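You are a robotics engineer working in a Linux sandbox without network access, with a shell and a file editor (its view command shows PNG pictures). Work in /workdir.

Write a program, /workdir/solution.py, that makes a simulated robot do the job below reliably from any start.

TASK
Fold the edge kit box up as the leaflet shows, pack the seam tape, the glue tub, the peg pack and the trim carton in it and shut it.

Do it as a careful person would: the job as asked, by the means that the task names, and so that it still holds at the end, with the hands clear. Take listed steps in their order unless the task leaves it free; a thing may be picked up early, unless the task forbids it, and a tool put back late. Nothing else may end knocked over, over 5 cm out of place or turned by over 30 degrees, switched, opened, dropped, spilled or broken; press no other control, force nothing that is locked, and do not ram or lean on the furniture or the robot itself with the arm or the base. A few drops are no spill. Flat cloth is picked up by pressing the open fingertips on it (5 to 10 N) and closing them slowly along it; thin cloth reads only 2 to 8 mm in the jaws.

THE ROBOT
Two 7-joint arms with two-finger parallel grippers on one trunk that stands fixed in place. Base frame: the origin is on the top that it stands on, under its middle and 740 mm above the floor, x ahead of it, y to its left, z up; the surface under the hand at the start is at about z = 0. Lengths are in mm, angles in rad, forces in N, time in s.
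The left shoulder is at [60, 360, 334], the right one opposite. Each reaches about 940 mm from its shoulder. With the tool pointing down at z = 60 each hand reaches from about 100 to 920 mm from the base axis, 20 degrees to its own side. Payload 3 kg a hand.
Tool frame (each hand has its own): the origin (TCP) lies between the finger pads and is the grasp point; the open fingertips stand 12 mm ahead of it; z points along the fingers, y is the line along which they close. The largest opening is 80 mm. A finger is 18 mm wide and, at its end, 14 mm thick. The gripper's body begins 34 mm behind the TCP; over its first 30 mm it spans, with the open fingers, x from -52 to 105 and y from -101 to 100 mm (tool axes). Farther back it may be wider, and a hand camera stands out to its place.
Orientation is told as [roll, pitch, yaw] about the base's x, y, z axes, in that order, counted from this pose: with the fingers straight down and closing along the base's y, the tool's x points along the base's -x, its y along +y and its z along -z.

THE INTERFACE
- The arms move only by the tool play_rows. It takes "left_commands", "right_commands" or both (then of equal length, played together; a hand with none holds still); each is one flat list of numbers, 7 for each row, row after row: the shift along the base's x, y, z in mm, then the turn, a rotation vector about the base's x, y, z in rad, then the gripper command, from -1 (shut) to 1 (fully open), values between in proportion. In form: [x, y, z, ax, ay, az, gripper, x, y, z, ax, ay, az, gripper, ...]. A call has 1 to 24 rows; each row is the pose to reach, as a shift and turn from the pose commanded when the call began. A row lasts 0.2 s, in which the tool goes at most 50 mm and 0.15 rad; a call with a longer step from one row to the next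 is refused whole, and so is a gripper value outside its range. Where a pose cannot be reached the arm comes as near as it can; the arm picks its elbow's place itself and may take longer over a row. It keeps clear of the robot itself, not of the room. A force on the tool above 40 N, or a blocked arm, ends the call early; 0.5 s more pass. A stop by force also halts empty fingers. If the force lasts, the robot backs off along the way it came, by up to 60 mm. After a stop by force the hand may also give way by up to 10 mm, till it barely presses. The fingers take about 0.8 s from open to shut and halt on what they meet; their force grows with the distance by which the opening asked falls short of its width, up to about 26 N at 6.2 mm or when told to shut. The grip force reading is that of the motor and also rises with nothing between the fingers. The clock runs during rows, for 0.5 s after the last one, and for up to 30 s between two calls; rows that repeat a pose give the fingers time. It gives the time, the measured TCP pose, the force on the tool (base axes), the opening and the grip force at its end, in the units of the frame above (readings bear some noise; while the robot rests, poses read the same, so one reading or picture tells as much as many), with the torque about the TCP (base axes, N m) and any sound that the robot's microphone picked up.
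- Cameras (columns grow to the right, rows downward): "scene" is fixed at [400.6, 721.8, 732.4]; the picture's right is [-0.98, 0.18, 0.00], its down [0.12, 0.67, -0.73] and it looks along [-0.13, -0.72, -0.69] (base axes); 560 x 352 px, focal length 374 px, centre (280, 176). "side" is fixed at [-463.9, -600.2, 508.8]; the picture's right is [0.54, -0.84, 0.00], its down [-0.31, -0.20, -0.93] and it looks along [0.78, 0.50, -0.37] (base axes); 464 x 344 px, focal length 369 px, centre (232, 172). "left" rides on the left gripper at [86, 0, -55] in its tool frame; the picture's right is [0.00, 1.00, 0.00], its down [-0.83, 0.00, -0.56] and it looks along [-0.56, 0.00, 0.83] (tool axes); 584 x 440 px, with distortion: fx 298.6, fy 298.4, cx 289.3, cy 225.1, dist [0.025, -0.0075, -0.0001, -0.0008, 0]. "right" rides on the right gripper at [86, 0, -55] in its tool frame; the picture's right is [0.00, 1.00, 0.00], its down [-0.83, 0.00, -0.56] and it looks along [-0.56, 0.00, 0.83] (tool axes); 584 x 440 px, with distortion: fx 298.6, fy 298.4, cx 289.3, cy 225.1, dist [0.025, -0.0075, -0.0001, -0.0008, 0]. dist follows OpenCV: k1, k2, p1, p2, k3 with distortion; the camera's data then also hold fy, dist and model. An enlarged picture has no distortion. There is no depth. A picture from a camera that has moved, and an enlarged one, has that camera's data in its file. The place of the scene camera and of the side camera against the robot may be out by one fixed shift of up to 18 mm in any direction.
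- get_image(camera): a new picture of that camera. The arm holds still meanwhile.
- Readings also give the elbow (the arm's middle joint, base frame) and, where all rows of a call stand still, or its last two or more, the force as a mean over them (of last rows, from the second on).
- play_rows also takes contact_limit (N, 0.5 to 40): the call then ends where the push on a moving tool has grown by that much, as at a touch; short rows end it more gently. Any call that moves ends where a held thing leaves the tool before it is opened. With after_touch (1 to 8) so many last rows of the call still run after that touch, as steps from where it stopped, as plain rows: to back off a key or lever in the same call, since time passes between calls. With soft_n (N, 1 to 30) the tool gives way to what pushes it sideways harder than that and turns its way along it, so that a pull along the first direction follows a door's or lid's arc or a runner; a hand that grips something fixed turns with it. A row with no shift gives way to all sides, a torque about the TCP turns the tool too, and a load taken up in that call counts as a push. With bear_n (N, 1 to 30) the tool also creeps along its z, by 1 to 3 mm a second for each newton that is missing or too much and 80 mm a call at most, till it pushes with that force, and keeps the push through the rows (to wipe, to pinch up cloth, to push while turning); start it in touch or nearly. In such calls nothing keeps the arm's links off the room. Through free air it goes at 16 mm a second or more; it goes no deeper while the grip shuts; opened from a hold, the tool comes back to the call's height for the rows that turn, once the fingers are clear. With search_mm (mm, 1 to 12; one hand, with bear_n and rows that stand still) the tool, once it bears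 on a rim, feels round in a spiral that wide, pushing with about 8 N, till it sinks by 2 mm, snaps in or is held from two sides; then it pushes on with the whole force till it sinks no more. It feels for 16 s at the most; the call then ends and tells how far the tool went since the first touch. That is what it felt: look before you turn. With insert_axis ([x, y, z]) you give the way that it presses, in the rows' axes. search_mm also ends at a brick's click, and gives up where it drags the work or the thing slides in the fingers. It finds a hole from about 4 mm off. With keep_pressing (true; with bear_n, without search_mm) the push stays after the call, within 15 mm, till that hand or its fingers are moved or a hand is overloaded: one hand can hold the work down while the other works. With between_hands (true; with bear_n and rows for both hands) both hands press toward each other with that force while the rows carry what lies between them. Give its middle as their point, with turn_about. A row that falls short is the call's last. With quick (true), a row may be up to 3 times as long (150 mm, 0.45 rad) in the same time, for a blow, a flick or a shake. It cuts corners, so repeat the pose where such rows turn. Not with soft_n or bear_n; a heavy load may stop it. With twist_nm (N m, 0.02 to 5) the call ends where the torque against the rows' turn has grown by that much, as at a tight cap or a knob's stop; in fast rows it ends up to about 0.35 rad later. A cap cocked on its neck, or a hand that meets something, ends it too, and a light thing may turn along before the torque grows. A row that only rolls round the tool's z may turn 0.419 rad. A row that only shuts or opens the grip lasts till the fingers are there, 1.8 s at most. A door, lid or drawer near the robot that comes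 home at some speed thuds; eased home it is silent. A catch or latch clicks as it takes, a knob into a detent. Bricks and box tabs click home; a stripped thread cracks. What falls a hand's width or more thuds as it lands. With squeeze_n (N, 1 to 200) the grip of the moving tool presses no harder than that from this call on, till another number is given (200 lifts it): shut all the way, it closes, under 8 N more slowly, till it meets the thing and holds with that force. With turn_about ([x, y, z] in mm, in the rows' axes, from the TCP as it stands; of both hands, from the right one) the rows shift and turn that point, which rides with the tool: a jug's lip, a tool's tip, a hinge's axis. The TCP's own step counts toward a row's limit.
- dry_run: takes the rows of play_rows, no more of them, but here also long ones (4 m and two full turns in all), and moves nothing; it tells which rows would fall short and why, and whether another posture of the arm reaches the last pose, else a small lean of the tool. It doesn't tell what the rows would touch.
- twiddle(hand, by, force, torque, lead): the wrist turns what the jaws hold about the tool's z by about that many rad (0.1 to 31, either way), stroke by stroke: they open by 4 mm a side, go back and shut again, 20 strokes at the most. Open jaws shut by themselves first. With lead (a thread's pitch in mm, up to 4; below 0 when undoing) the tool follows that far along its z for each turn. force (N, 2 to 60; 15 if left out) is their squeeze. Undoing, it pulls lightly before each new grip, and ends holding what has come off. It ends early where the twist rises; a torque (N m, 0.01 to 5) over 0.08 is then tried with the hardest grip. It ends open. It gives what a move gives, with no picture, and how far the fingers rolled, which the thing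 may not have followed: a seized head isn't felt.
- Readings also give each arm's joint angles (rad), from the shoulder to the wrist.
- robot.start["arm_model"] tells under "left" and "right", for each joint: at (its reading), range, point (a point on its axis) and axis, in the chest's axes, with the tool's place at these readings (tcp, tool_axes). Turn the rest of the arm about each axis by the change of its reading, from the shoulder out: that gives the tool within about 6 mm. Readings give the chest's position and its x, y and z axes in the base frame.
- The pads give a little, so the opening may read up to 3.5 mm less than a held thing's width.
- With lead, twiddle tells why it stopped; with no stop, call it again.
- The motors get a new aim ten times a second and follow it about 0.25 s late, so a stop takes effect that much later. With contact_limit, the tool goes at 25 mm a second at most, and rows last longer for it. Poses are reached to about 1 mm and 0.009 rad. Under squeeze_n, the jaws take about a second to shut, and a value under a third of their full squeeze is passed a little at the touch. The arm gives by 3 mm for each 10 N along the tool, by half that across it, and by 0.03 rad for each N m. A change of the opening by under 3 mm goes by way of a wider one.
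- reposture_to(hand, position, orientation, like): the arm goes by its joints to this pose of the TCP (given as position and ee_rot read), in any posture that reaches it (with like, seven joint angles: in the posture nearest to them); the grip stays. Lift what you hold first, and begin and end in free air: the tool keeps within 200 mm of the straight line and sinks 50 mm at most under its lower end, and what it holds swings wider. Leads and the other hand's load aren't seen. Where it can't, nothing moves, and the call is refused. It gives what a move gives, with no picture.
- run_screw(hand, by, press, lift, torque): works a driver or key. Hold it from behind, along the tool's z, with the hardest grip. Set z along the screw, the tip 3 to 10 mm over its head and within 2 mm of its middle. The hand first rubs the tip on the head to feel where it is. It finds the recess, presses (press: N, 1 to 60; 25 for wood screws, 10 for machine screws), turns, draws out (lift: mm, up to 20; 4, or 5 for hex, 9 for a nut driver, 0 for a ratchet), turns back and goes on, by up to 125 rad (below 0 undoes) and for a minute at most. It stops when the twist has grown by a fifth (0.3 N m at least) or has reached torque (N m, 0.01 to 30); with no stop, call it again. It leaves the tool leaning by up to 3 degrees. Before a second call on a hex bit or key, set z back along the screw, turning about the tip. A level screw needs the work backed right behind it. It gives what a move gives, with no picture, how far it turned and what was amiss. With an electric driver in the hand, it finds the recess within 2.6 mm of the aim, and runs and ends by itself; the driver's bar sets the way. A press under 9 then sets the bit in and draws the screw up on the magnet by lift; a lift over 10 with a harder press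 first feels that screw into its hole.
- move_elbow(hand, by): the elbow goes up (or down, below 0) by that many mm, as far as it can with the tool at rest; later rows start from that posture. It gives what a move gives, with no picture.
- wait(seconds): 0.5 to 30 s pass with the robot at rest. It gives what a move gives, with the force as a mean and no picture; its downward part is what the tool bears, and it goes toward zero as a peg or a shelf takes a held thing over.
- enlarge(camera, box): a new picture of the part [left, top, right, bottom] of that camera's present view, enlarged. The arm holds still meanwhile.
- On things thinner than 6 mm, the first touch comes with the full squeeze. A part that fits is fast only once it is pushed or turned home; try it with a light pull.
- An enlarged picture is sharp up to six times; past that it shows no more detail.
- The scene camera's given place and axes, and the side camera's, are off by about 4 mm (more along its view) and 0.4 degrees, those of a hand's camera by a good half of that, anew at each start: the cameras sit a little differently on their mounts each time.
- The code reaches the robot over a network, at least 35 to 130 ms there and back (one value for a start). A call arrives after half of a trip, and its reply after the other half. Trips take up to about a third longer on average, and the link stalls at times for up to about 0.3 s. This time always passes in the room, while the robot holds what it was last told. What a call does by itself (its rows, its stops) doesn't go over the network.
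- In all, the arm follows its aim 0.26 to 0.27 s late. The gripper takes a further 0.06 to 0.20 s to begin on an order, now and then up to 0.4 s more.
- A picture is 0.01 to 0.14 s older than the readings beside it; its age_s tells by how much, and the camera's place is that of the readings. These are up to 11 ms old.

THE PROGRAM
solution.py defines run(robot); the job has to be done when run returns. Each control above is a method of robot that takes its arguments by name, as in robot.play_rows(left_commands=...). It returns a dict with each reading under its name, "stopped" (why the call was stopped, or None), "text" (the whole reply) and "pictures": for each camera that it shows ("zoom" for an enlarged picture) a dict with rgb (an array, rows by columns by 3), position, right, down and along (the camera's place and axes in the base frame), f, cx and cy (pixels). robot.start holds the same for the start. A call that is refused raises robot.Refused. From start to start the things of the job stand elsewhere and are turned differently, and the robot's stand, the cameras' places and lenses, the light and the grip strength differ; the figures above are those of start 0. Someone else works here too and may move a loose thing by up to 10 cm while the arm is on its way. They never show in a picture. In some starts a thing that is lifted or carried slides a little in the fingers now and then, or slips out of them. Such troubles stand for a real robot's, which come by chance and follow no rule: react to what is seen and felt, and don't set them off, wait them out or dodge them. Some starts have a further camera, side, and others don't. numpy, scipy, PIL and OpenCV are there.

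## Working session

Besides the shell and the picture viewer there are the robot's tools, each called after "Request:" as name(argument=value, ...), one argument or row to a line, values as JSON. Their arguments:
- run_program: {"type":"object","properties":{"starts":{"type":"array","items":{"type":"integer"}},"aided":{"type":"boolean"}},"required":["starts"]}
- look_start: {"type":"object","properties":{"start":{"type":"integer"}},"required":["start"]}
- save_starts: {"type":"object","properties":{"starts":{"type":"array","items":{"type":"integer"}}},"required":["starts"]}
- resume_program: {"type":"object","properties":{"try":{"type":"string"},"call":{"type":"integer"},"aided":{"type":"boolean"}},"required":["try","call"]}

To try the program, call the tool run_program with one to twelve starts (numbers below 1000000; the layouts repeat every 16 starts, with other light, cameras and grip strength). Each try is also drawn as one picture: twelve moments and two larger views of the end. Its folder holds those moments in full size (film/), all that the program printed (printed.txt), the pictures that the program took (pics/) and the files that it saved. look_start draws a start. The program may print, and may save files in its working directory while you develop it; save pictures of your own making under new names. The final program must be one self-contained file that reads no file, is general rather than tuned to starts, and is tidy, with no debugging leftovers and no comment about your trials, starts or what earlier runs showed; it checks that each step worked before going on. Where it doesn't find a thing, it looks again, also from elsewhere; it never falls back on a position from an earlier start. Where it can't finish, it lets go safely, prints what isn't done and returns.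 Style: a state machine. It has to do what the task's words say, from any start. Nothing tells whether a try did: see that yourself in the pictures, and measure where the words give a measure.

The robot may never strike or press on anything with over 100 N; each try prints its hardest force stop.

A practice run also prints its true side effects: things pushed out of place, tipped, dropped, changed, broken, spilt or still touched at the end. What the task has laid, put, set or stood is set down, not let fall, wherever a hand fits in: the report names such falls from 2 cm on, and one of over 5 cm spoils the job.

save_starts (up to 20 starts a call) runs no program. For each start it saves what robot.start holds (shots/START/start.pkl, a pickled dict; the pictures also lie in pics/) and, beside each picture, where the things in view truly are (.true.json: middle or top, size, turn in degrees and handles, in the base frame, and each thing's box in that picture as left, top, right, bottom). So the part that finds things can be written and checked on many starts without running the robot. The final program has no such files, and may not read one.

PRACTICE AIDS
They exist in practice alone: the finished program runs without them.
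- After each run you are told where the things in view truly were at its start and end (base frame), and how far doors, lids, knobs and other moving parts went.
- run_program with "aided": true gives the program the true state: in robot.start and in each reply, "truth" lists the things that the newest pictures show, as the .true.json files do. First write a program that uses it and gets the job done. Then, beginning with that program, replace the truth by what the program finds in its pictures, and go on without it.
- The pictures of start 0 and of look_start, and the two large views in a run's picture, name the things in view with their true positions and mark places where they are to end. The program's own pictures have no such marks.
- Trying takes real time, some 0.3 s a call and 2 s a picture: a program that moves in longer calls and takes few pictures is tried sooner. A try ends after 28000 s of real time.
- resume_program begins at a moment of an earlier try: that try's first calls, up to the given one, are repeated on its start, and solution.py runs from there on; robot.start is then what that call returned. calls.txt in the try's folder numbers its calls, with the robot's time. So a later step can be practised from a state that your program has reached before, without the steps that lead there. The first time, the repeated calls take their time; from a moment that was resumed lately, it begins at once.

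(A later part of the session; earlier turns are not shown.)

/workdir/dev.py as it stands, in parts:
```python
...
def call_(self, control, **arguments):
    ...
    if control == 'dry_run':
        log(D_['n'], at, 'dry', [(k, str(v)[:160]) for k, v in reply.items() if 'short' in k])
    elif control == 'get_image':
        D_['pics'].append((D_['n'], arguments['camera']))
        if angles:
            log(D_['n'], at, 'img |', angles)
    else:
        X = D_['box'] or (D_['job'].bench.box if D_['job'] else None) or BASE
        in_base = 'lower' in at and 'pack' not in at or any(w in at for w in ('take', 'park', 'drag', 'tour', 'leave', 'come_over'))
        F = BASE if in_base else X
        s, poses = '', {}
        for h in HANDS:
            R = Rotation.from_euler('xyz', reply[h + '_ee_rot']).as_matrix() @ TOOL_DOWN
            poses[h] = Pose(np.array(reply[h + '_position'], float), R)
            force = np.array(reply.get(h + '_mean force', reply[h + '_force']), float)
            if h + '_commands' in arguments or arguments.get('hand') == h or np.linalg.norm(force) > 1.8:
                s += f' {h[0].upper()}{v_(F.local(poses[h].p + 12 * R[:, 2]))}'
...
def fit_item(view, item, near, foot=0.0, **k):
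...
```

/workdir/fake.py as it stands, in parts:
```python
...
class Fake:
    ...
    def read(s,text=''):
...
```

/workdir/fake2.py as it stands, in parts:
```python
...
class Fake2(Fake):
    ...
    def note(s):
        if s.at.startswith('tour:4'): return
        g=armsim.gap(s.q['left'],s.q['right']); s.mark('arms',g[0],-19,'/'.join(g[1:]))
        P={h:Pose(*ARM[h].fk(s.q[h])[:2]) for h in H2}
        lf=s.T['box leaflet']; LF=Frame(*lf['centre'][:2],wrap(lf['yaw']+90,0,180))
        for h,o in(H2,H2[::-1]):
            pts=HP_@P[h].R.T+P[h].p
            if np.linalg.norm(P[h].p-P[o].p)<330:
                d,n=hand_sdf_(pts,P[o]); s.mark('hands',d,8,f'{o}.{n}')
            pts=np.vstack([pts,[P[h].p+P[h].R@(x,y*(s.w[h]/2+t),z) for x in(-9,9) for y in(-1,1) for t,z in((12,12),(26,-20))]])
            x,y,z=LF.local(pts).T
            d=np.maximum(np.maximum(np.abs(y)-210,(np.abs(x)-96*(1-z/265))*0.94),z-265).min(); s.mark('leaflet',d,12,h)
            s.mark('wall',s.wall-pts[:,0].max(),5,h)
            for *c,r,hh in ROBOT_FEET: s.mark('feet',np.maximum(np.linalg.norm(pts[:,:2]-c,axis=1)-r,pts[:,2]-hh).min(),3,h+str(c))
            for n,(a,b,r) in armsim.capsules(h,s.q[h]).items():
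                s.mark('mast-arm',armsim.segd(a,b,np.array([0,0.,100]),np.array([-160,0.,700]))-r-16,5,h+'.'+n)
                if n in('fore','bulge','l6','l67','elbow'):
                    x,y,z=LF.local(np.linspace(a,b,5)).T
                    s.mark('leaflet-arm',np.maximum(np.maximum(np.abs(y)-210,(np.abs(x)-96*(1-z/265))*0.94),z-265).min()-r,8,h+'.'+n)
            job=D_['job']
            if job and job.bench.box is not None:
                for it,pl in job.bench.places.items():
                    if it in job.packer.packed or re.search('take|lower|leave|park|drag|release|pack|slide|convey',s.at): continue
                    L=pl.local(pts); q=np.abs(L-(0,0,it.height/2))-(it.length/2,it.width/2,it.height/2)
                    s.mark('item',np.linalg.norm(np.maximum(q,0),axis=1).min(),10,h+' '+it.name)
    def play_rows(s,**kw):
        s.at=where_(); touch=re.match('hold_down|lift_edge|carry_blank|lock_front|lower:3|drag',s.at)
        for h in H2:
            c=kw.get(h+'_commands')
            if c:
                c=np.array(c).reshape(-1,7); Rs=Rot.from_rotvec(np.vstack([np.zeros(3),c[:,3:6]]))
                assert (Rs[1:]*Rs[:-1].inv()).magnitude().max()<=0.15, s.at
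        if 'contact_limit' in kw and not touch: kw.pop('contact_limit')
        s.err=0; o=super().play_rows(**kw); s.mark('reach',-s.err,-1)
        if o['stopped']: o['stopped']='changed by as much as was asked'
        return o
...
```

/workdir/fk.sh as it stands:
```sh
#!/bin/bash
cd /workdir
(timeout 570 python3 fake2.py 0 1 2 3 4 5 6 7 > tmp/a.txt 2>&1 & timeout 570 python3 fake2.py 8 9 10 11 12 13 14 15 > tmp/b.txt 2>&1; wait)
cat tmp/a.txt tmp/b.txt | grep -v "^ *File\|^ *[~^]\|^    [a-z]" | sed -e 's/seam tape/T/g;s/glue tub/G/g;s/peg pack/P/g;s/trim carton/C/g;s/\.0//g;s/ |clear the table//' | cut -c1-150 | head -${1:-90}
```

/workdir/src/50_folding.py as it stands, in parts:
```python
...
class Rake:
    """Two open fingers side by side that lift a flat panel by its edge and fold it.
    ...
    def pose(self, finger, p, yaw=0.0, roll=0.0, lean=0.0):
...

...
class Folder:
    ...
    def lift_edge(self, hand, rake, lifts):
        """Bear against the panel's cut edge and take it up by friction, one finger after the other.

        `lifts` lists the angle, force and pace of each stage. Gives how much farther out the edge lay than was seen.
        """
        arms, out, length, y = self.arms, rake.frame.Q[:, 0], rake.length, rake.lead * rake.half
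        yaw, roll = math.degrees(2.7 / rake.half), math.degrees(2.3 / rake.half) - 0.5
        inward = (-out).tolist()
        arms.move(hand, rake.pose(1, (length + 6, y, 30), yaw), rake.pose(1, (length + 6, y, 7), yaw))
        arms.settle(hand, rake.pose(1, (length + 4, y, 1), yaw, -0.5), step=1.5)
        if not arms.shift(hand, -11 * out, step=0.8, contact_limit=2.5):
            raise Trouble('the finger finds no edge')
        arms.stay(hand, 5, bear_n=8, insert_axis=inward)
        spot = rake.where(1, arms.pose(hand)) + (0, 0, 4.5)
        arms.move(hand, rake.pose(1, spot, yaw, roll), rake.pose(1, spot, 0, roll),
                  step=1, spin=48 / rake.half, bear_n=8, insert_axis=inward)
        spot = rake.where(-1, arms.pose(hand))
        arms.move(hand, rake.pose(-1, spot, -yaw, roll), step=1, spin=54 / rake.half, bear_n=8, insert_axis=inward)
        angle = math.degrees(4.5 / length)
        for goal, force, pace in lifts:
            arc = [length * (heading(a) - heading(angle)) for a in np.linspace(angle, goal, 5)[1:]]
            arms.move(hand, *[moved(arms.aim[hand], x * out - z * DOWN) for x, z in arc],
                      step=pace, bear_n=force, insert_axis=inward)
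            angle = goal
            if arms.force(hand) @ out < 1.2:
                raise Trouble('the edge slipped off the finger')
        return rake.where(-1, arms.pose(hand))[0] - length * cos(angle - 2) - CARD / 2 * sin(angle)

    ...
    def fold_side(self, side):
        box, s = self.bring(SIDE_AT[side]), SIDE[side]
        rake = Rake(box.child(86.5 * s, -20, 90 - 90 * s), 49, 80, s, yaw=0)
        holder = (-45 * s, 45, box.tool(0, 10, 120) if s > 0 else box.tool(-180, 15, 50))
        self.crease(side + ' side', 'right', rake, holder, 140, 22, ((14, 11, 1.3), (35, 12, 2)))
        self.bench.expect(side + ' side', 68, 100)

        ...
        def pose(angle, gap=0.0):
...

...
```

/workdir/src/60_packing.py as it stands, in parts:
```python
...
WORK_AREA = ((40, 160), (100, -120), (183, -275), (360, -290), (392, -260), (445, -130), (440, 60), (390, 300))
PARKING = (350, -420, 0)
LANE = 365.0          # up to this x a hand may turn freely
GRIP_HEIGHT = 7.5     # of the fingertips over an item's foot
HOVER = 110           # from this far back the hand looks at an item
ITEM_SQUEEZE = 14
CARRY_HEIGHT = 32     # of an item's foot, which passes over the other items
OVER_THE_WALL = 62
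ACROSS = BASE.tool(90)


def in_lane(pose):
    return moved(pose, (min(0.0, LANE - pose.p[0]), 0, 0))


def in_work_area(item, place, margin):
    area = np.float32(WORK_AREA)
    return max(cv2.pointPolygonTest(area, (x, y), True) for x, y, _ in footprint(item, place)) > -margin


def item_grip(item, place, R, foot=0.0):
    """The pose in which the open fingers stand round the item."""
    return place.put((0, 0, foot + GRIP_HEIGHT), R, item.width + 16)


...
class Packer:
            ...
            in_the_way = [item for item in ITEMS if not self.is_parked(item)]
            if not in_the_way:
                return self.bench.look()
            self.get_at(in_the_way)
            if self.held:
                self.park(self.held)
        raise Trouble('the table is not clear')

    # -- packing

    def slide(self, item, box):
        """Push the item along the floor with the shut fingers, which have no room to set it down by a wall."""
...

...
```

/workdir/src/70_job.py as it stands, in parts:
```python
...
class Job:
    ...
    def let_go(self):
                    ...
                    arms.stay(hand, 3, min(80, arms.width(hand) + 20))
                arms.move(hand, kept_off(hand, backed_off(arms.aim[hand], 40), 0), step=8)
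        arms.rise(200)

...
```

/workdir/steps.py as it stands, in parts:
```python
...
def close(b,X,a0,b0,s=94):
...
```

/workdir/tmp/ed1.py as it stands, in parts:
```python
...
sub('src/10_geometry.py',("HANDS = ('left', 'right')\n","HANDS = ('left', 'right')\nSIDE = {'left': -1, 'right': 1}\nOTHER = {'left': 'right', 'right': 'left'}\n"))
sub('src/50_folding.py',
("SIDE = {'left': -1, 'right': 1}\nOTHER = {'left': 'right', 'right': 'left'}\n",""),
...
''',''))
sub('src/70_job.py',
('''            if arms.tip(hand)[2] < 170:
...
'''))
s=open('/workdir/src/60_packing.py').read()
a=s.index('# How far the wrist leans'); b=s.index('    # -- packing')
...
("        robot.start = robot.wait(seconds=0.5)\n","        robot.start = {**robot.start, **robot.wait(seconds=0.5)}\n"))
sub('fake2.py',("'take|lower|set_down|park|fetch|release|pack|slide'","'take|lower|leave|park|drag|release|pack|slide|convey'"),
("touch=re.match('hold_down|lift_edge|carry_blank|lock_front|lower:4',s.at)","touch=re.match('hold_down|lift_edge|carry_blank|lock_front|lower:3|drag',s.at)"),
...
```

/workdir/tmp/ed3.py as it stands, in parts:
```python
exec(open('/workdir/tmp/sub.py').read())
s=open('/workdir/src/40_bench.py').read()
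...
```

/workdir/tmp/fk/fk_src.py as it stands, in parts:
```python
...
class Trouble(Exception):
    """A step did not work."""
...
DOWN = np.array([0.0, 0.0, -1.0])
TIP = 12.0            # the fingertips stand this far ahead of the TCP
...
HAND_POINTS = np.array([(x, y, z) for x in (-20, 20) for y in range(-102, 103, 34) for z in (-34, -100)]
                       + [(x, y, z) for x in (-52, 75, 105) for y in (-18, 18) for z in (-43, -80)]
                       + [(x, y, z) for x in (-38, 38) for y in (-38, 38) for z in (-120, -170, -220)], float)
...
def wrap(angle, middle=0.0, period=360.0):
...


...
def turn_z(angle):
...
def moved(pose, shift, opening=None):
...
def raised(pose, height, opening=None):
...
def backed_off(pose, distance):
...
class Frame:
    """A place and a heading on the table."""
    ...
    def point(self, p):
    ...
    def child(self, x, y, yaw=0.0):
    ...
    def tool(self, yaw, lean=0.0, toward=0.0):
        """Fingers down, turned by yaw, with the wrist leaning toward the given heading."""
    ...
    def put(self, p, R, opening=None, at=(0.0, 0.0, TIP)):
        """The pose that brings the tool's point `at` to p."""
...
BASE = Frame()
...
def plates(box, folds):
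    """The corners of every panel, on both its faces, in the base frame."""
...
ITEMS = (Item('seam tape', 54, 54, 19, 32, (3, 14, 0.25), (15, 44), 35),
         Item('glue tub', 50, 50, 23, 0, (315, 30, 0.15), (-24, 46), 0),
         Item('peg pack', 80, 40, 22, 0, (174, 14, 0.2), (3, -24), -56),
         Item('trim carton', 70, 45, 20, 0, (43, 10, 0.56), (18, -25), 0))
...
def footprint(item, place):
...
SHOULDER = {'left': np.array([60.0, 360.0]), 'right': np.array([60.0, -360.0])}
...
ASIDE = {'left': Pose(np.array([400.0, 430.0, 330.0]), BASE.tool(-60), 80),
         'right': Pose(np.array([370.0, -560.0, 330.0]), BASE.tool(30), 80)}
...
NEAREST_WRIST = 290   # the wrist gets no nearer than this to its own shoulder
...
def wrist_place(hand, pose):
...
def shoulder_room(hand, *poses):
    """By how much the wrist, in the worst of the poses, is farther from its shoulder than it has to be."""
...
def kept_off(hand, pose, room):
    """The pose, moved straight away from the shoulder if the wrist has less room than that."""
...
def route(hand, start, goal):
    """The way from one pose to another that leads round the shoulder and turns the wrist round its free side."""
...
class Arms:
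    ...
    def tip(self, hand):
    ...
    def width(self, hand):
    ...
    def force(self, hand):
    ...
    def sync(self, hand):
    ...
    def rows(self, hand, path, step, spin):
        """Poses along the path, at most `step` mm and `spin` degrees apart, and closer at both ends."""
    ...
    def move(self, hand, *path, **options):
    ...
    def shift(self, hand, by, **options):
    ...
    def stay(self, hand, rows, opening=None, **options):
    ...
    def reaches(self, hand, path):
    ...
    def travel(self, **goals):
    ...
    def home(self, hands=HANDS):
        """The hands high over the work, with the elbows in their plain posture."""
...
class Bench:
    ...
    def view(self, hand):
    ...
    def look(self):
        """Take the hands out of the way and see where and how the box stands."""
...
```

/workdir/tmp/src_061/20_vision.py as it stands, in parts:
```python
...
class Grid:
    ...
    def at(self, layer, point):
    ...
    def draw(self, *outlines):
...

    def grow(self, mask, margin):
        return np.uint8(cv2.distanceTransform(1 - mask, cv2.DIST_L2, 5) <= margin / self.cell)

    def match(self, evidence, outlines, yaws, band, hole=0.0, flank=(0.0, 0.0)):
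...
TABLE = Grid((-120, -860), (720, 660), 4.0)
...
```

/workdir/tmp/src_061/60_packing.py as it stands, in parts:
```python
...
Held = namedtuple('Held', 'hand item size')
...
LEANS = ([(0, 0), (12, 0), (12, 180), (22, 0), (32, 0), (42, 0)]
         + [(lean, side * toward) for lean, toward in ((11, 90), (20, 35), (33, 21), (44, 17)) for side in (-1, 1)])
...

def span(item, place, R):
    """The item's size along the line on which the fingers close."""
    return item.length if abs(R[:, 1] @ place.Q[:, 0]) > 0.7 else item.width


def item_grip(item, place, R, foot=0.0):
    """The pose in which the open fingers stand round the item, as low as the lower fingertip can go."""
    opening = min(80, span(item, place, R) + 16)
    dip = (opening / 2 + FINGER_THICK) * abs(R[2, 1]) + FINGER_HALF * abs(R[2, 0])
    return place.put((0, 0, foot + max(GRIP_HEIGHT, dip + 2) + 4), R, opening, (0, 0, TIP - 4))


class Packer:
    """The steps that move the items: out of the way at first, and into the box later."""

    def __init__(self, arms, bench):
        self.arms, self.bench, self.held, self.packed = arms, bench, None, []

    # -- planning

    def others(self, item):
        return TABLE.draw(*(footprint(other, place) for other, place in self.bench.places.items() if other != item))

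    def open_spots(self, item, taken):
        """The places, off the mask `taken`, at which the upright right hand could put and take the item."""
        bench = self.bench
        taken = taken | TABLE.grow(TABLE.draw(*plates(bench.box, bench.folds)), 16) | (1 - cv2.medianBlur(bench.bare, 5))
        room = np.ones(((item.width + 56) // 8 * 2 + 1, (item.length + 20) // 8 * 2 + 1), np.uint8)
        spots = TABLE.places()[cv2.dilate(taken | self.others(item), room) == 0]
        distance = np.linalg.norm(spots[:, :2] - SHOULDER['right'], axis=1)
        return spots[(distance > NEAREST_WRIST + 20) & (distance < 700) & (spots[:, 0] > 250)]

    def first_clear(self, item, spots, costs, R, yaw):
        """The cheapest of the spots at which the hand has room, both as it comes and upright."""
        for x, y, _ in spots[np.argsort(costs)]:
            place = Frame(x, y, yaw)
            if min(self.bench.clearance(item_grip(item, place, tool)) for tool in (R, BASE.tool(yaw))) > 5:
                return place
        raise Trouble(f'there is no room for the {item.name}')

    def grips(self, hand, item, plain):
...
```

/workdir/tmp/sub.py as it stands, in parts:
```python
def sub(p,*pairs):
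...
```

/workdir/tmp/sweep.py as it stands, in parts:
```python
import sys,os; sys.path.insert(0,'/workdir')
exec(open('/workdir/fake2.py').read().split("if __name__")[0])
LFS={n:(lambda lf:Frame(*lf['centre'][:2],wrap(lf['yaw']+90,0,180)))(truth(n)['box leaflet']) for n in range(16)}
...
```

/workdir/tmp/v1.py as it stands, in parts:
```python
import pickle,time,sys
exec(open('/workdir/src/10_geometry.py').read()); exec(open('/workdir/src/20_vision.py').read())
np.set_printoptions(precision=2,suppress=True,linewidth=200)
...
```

```bash
cd /workdir && cat > tmp/ed4.py <<'E'
exec(open('/workdir/tmp/sub.py').read())
sub('src/50_folding.py',
('''        rake = Rake(box.child(86.5 * s, -20, 90 - 90 * s), 49, 80, s, yaw=0)
        holder = (-45 * s, 45, box.tool''','''        rake = Rake(box.child(86.5 * s, -12, 90 - 90 * s), 49, 54, -s, yaw=0)
        holder = (-45 * s, 35, box.tool'''),
("            if arms.force(hand) @ out < 1.2:\n","            if force > 6.5 and arms.force(hand) @ out < 1.2:\n"))
sub('src/70_job.py',("arms.move(hand, kept_off(hand, backed_off(arms.aim[hand], 40), 0), step=8)",
 "clear = raised(arms.aim[hand], 12)\n                arms.move(hand, clear, kept_off(hand, backed_off(clear, 30), 0), step=8)"))
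s=open('/workdir/src/60_packing.py').read()
a=s.index('def item_grip'); b=s.index('    # -- packing')
s=s[:a]+'''def span(item, place, R):
    """The item's size along the line on which the fingers close."""
    return item.length if abs(R[:, 1] @ place.Q[:, 0]) > 0.7 else item.width


def item_grip(item, place, R, foot=0.0):
    """The pose in which the open fingers stand round the item. A hand that leans far has to grip higher."""
    height = GRIP_HEIGHT + 4 + np.interp(math.degrees(math.acos(min(1.0, -R[2, 2]))), (40, 52), (0, 4))
    return place.put((0, 0, foot + height), R, min(80, span(item, place, R) + 16), (0, 0, TIP - 4))


class Packer:
    """The steps in which the right hand moves the items: out of the way at first, and into the box later."""

    def __init__(self, arms, bench):
        self.arms, self.bench, self.held, self.packed = arms, bench, None, []

    # -- planning

    def others(self, item):
        return TABLE.draw(*(footprint(other, place) for other, place in self.bench.places.items() if other != item))

    def fixtures(self):
        """The mask of the box and of all that is not seen to be bare table, with a margin for what overhangs."""
        return TABLE.grow(TABLE.draw(*plates(self.bench.box, self.bench.folds)) | 1 - cv2.medianBlur(self.bench.bare, 5), 20)

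    def open_spots(self, item, taken):
        """The places, off the mask `taken`, with room round them for the item and the fingers."""
        room = np.ones(((item.width + 56) // 8 * 2 + 1, (item.length + 20) // 8 * 2 + 1), np.uint8)
        spots = TABLE.places()[cv2.dilate(taken | self.fixtures(), room) == 0]
        distance = np.linalg.norm(spots[:, :2] - SHOULDER['right'], axis=1)
        return spots[(distance > NEAREST_WRIST + 20) & (distance < 700) & (spots[:, 0] > 250)]

    def room(self, grip, space):
        """By how much the hand keeps off everything. `space` holds the distances from the low things on the table."""
        tips = [(0, side * (grip.opening / 2 + 6), TIP) for side in (-1, 1)]
        points = grip.p + np.vstack([HAND_POINTS, tips]) @ grip.R.T
        return min(*map(self.bench.clearance, (grip, raised(grip, CARRY_HEIGHT), backed_off(grip, HOVER))),
                   *(TABLE.at(space, point) - 9 for point in points if point[2] < 30))

    def grips(self, item, place, leans=(0,)):
        """The grips that could take the item from that place, the best first. The wrist leans away from the camera."""
        space, options = TABLE.distances(self.others(item)), []
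        lengthwise = item.length < 75 and leans[0] > 0
        for yaw in place.yaw + np.arange(0, 360, 15 if item.round else 90 if lengthwise else 180):
            for lean in leans:
                grip = item_grip(item, place, BASE.tool(yaw, lean, yaw))
                x, y, _ = wrist_place('right', grip)
                reach = shoulder_room('right', grip, raised(grip, CARRY_HEIGHT), backed_off(grip, HOVER)) + lean / 2
                if abs(wrap(yaw - math.degrees(math.atan2(y, x)) - 45)) < 150 and reach > 0:
                    gap = min(reach, self.room(grip, space))
                    effort = lean + span(item, place, grip.R) + 0.04 * abs(wrap(yaw - 90))
                    options += [(effort - 2 * min(gap, 10), grip)] * int(gap > 0)
        return [grip for _, grip in sorted(options, key=lambda option: option[0])]

    def parking_spot(self, item):
        spots = self.open_spots(item, TABLE.draw(WORK_AREA) | self.others(item))
        space = TABLE.distances(self.others(item))
        for x, y, _ in spots[np.argsort(np.linalg.norm(spots - PARKING, axis=1))]:
            place = Frame(x, y, 90)
            if not in_work_area(item, place, 24) and self.room(item_grip(item, place, ACROSS), space) > 8:
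                return place
        raise Trouble(f'there is no room for the {item.name}')

    def handy_spot(self, item, R):
        """The nearest spot at which the hand, turned as R, can put the item, and the upright hand can take it."""
        origin, others = self.bench.places[item], self.others(item)
        spots, space = self.open_spots(item, TABLE.grow(others, 25)), TABLE.distances(others | 1 - self.bench.bare)
        for x, y, _ in spots[np.argsort(np.linalg.norm(spots - origin.o, axis=1))][:3000:2]:
            place = Frame(x, y, origin.yaw)
            if self.room(item_grip(item, place, R), space) > 10 and self.grips(item, place):
                return place
        return None

    def is_parked(self, item):
        place = self.bench.places[item]
        return not in_work_area(item, place, 14) and bool(self.grips(item, place))

    def approach(self, grip):
        """The way to where the hand looks at the item before it takes it."""
        hover = backed_off(grip, HOVER)
        gate = raised(moved(hover, (np.clip(hover.p[0], 240, LANE) - hover.p[0], 0, 0)), 60)
        return route('right', self.arms.aim['right'], kept_off('right', gate, 15)) + [hover]

    def can_follow(self, grip, *path):
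        """Whether the hand can go to the grip, lift the item and carry it along the path."""
        path = self.approach(grip) + [descent(grip), grip, raised(grip, CARRY_HEIGHT), *path]
        return min(map(self.bench.clearance, self.arms.rows('right', path, 40, 15))) > 0 and self.arms.reaches('right', path)

    # -- taking and setting down

    def spot(self, item, foot=0.0):
        """Find the item in the hand's picture, about where it is thought to be. Tells whether it lay there."""
        known = self.bench.places[item]
        score, place = fit_item(self.bench.view('right'), item, known, foot)
        if score < (0.5 if foot else 0.85):
            raise Trouble(f'the {item.name} is not where it was')
        place = Frame(*place.o[:2], known.yaw + (0 if item.round else wrap(place.yaw - known.yaw, 0, 180)))
        self.bench.places[item] = place
        return np.linalg.norm(place.o - known.o) < 15 and abs(place.yaw - known.yaw) < 15

    def check_held(self):
        item, size = self.held
        if not size - 6 < self.arms.width('right') < size + 3:
            self.held = None
            raise Trouble(f'the {item.name} is not between the fingers')

    def take(self, item, grip):
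        """Grip the item and lift it, unless it is found to lie elsewhere by now. Tells whether it is held."""
        arms, known = self.arms, self.bench.places[item]
        arms.move('right', *self.approach(grip))
        if not self.spot(item):
            self.withdraw()
            return False
        place = self.bench.places[item]
        grip = item_grip(item, place, turn_z(place.yaw - known.yaw) @ grip.R)
        arms.move('right', descent(grip))
        if arms.move('right', grip, contact_limit=4, step=4) and arms.pose('right').p[2] > grip.p[2] + 3:
            raise Trouble(f'a finger came down on something beside the {item.name}')
        arms.stay('right', 2, 0, squeeze_n=ITEM_SQUEEZE)
        self.held = Held(item, span(item, place, grip.R))
        self.check_held()
        self.convey(raised(grip, CARRY_HEIGHT), step=10)
        return True

    def convey(self, *path, step=25):
        self.arms.move('right', *[raised(pose, 0, 0) for pose in path], step=step)
        self.check_held()

    def lower(self, grip):
        """Lower the held item till it bears on something. Tells whether that was about at the pose `grip`."""
        if not self.arms.move('right', raised(grip, 8, 0), contact_limit=3, step=5):
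            self.arms.move('right', raised(grip, -6, 0), contact_limit=2, step=1.5)
        return self.arms.pose('right').p[2] - grip.p[2] < 14

    def release(self, play):
        self.arms.stay('right', 3, min(80, self.held.size + play))
        self.held = None

    def withdraw(self):
        self.arms.move('right', kept_off('right', raised(in_lane(self.arms.aim['right']), 70), 10))

    def set_down(self, place, R, *path):
        """Carry the held item along the path and put it at that place. Tells whether the table was free there."""
        item = self.held.item
        grip = item_grip(item, place, R)
        self.convey(*path, raised(grip, CARRY_HEIGHT))
        if not self.lower(grip):
            self.convey(raised(grip, CARRY_HEIGHT), step=10)
            self.bench.bare &= 1 - TABLE.draw(footprint(item, place))
            return False
        self.release(16)
        self.bench.places[item] = place
        self.arms.move('right', raised(grip, 30), backed_off(grip, HOVER), step=20)
        self.spot(item)
        self.withdraw()
        return True

    def put_aside(self):
        """Set down whatever the hand still holds, where it is."""
        if self.held:
            self.arms.sync('right')
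            self.arms.shift('right', (self.arms.tip('right')[2] - GRIP_HEIGHT + 3) * DOWN, contact_limit=2.5, step=3)
            self.release(8)

    # -- clearing the table

    def park(self):
        """Put the held item at a free spot outside the work area."""
        while self.held:
            place = self.parking_spot(self.held.item)
            start = in_lane(self.arms.aim['right'])
            end = in_lane(raised(item_grip(self.held.item, place, ACROSS), CARRY_HEIGHT))
            self.set_down(place, ACROSS, start, *route('right', start, end))

    def fetch(self, item, grip, place):
        """Carry the item, without turning it, to a handier place."""
        if self.take(item, grip):
            R = self.arms.aim['right'].R
            while place and not self.set_down(Frame(*place.o[:2], self.bench.places[item].yaw), R):
                place = self.handy_spot(item, R)
            self.put_aside()
        self.arms.home(['right'])

    def get_at(self, items):
        """Take up one of the items or, if the upright hand can take none, fetch one with the hand leaning."""
        places = self.bench.places
        self.arms.travel(left=ASIDE['left'])
        for item in items:
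            for grip in self.grips(item, places[item])[:8]:
                if self.can_follow(grip):
                    return self.take(item, grip)
        for item in sorted(items, key=lambda item: -places[item].o[0]):
            for grip in filter(self.can_follow, self.grips(item, places[item], LEANS)[:60]):
                place = self.handy_spot(item, grip.R)
                if place and self.can_follow(grip, raised(item_grip(item, place, grip.R), CARRY_HEIGHT)):
                    return self.fetch(item, grip, place)
        raise Trouble('the hand does not get at the ' + ' or the '.join(item.name for item in items))

    def clear_table(self):
        for _ in range(4 * len(ITEMS)):
            in_the_way = [item for item in ITEMS if not self.is_parked(item)]
            if not in_the_way:
                return self.bench.look()
            self.get_at(in_the_way)
            self.park()
        raise Trouble('the table is not clear')

'''+s[b:]
s=s.replace("ACROSS = BASE.tool(90)\n","ACROSS = BASE.tool(90)\nLEANS = (14, 22, 30, 36, 42, 47, 52)\nHeld = namedtuple('Held', 'item size')\n")
s=s.replace('''def in_work_area''','''def descent(grip):
    """The pose from which the hand feels its way down to the grip."""
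    return backed_off(raised(grip, 12), 16 / -grip.R[2, 2])


def in_work_area''')
open('/workdir/src/60_packing.py','w').write(s)
sub('src/20_vision.py',('''    def grow(self, mask, margin):
        return np.uint8(cv2.distanceTransform(1 - mask, cv2.DIST_L2, 5) <= margin / self.cell)
''','''    def distances(self, mask):
        return cv2.distanceTransform(1 - mask, cv2.DIST_L2, 5) * self.cell

    def grow(self, mask, margin):
        return np.uint8(self.distances(mask) <= margin)
'''))
sub('dev.py',("'drag', 'tour', 'leave', 'come_over'","'fetch', 'tour', 'set_down', 'withdraw'"))
sub('fake2.py',("leave|park|drag","set_down|park|fetch"),("lower:3|drag","lower:3"))
E
python3 tmp/ed4.py && ./build.sh && STOP="fold up the left side" bash fk.sh 60; python3 tmp/sweep.py | grep "side " | cut -c1-150
```

```text
1552 solution.py
## layout 0
   t 211 T(472,-292,90) G(476,-356,90) P(552,-340,90) C(392,-348,90)
## layout 1
   t 124 T(360,-608,0) G(252,-728,0) P(400,-500,-45) C(255,-629,-80)
   leaflet 1 right @ take:10<fetch:2
   leaflet 1 right @ convey:1<take:15
   leaflet 12 right @ convey:1<set_down:4
   reach -1  @ take:9<fetch:2
## layout 2
   t 192 T(508,-352,90) G(560,-288,90) P(404,-344,90) C(476,-276,90)
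   mast-arm -7 right.bulge @ take:3<fetch:2
   mast-arm -1 right.bulge @ convey:1<set_down:4
   mast-arm 5 right.fore @ lower:3<set_down:5
   mast-arm 5 right.fore @ release:1<set_down:9
## layout 3
   WARN the hand does not get at the P
Could not clear the table: the hand does not get at the P.
   WARN the hand does not get at the P
Could not clear the table: the hand does not get at the P.
   WARN the hand does not get at the P
Could not clear the table: the hand does not get at the P.
   WARN the hand does not get at the P
Could not clear the table: the hand does not get at the P.
Not done: clear the table, fold up the left side, fold up the right side, turn in the right front ear, turn in the left front ear, roll and lock the f
   t 205 T(464,-256,90) G(496,-172,90) P(88,-177,-46) C(544,-244,90)
## layout 4
   t 211 T(500,-76,90) G(464,-256,90) P(540,-240,90) C(496,-152,90)
   feet -2 right[30, 0] @ take:10<fetch:2
   feet -2 right[30, 0] @ convey:1<take:15
## layout 5
   t 188 T(500,-164,90) G(588,-172,90) P(472,-244,90) C(548,-244,90)
## layout 6
   t 134 T(252,-604,0) G(450,-432,0) P(252,-708,9) C(340,-496,34)
## layout 7
   t 127 T(464,-256,90) G(552,-256,90) P(496,-176,90) C(572,-184,90)
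## layout 8
   t 240 T(440,-304,90) G(480,-216,90) P(520,-292,90) C(496,-144,90)
   mast-arm -23 right.bulge @ take:10<fetch:2
   feet 3 right[30, 0] @ take:10<fetch:2
   feet 3 right[30, 0] @ convey:1<take:15
   mast-arm -17 right.bulge @ convey:1<take:15
## layout 9
   t 180 T(440,-304,90) G(480,-216,90) P(520,-292,90) C(596,-292,90)
   feet -2 right[30, 0] @ take:9<fetch:2
   feet 3 right[30, 0] @ convey:1<take:15
## layout 10
   t 214 T(484,-212,90) G(432,-308,90) P(508,-292,90) C(496,-136,90)
   feet -0 right[30, 0] @ take:9<fetch:2
## layout 11
   t 152 T(372,-356,90) G(456,-268,90) P(452,-344,90) C(528,-344,90)
## layout 12
   t 186 T(440,-304,90) G(568,-220,90) P(488,-204,90) C(520,-292,90)
## layout 13
   t 159 T(357,-331,0) G(456,-268,90) P(440,-344,90) C(516,-344,90)
## layout 14
   t 183 T(500,-164,90) G(588,-172,90) P(472,-244,90) C(548,-244,90)
## layout 15
   t 178 T(468,-356,90) G(372,-360,90) P(456,-276,90) C(548,-344,90)
fold up the right side         leaflet 7 right 11 lift_edge:8<crease:8
fold up the right side         hands 9 cam crease:12<fold_side:4
```

```bash
cd /workdir; ls; wc -l src/*; cat build.sh; cat fk.sh; cat S.sh; cat G.sh
```

```text
G.sh
L.sh
L2.sh
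R.py
S.sh
__pycache__
armsim.py
base.py
build.sh
dev.py
e.py
e1.py
e2.py
fake.py
fake2.py
fk.sh
kin.py
lib_img.py
mk.sh
mont.py
opt.py
pics
plan.py
runs
shots
solution.py
src
start0
steps.py
tmp
  214 src/10_geometry.py
  238 src/20_vision.py
  198 src/30_motion.py
  107 src/40_bench.py
  423 src/50_folding.py
  286 src/60_packing.py
   86 src/70_job.py
 1552 total
#!/bin/bash
# ./build.sh            -> final program
# ./build.sh dev [file] -> with the logging wrapper (and a further file of overrides)
cd /workdir; cat src/[1-7]*.py > solution.py
if [ "$1" = dev ]; then cat dev.py $2 >> solution.py; fi
python3 -m py_compile solution.py && wc -l solution.py
#!/bin/bash
cd /workdir
(timeout 570 python3 fake2.py 0 1 2 3 4 5 6 7 > tmp/a.txt 2>&1 & timeout 570 python3 fake2.py 8 9 10 11 12 13 14 15 > tmp/b.txt 2>&1; wait)
cat tmp/a.txt tmp/b.txt | grep -v "^ *File\|^ *[~^]\|^    [a-z]" | sed -e 's/seam tape/T/g;s/glue tub/G/g;s/peg pack/P/g;s/trim carton/C/g;s/\.0//g;s/ |clear the table//' | cut -c1-150 | head -${1:-90}
#!/bin/bash
# ./S.sh RUN : one line per start, and the troubles
for d in $(ls -d runs/$1_start* | sort -V); do echo "## ${d#runs/} $(tail -1 $d/log.txt | cut -c5-90)"; grep '^\*\*\*\|REFUSED' $d/log.txt | sed -e 's/\*\*\* TROUBLE in/  */' -e 's/(the readings are.*//' -e 's/; the commanded.*//' | cut -c1-${W:-170}; done
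#!/bin/bash
# ./G.sh run start [before] [after] : context around troubles
grep -n -B${3:-8} -A${4:-1} '^\*\*\*\|REFUSED' runs/$1_start$2/log.txt | cut -d- -f2- | sed -e 's/ F([-0-1]\{1,2\}\.[0-9],[-0-1]\{1,2\}\.[0-9],[-0-1]\{1,2\}\.[0-9])//g' | cut -c1-${W:-250}
```

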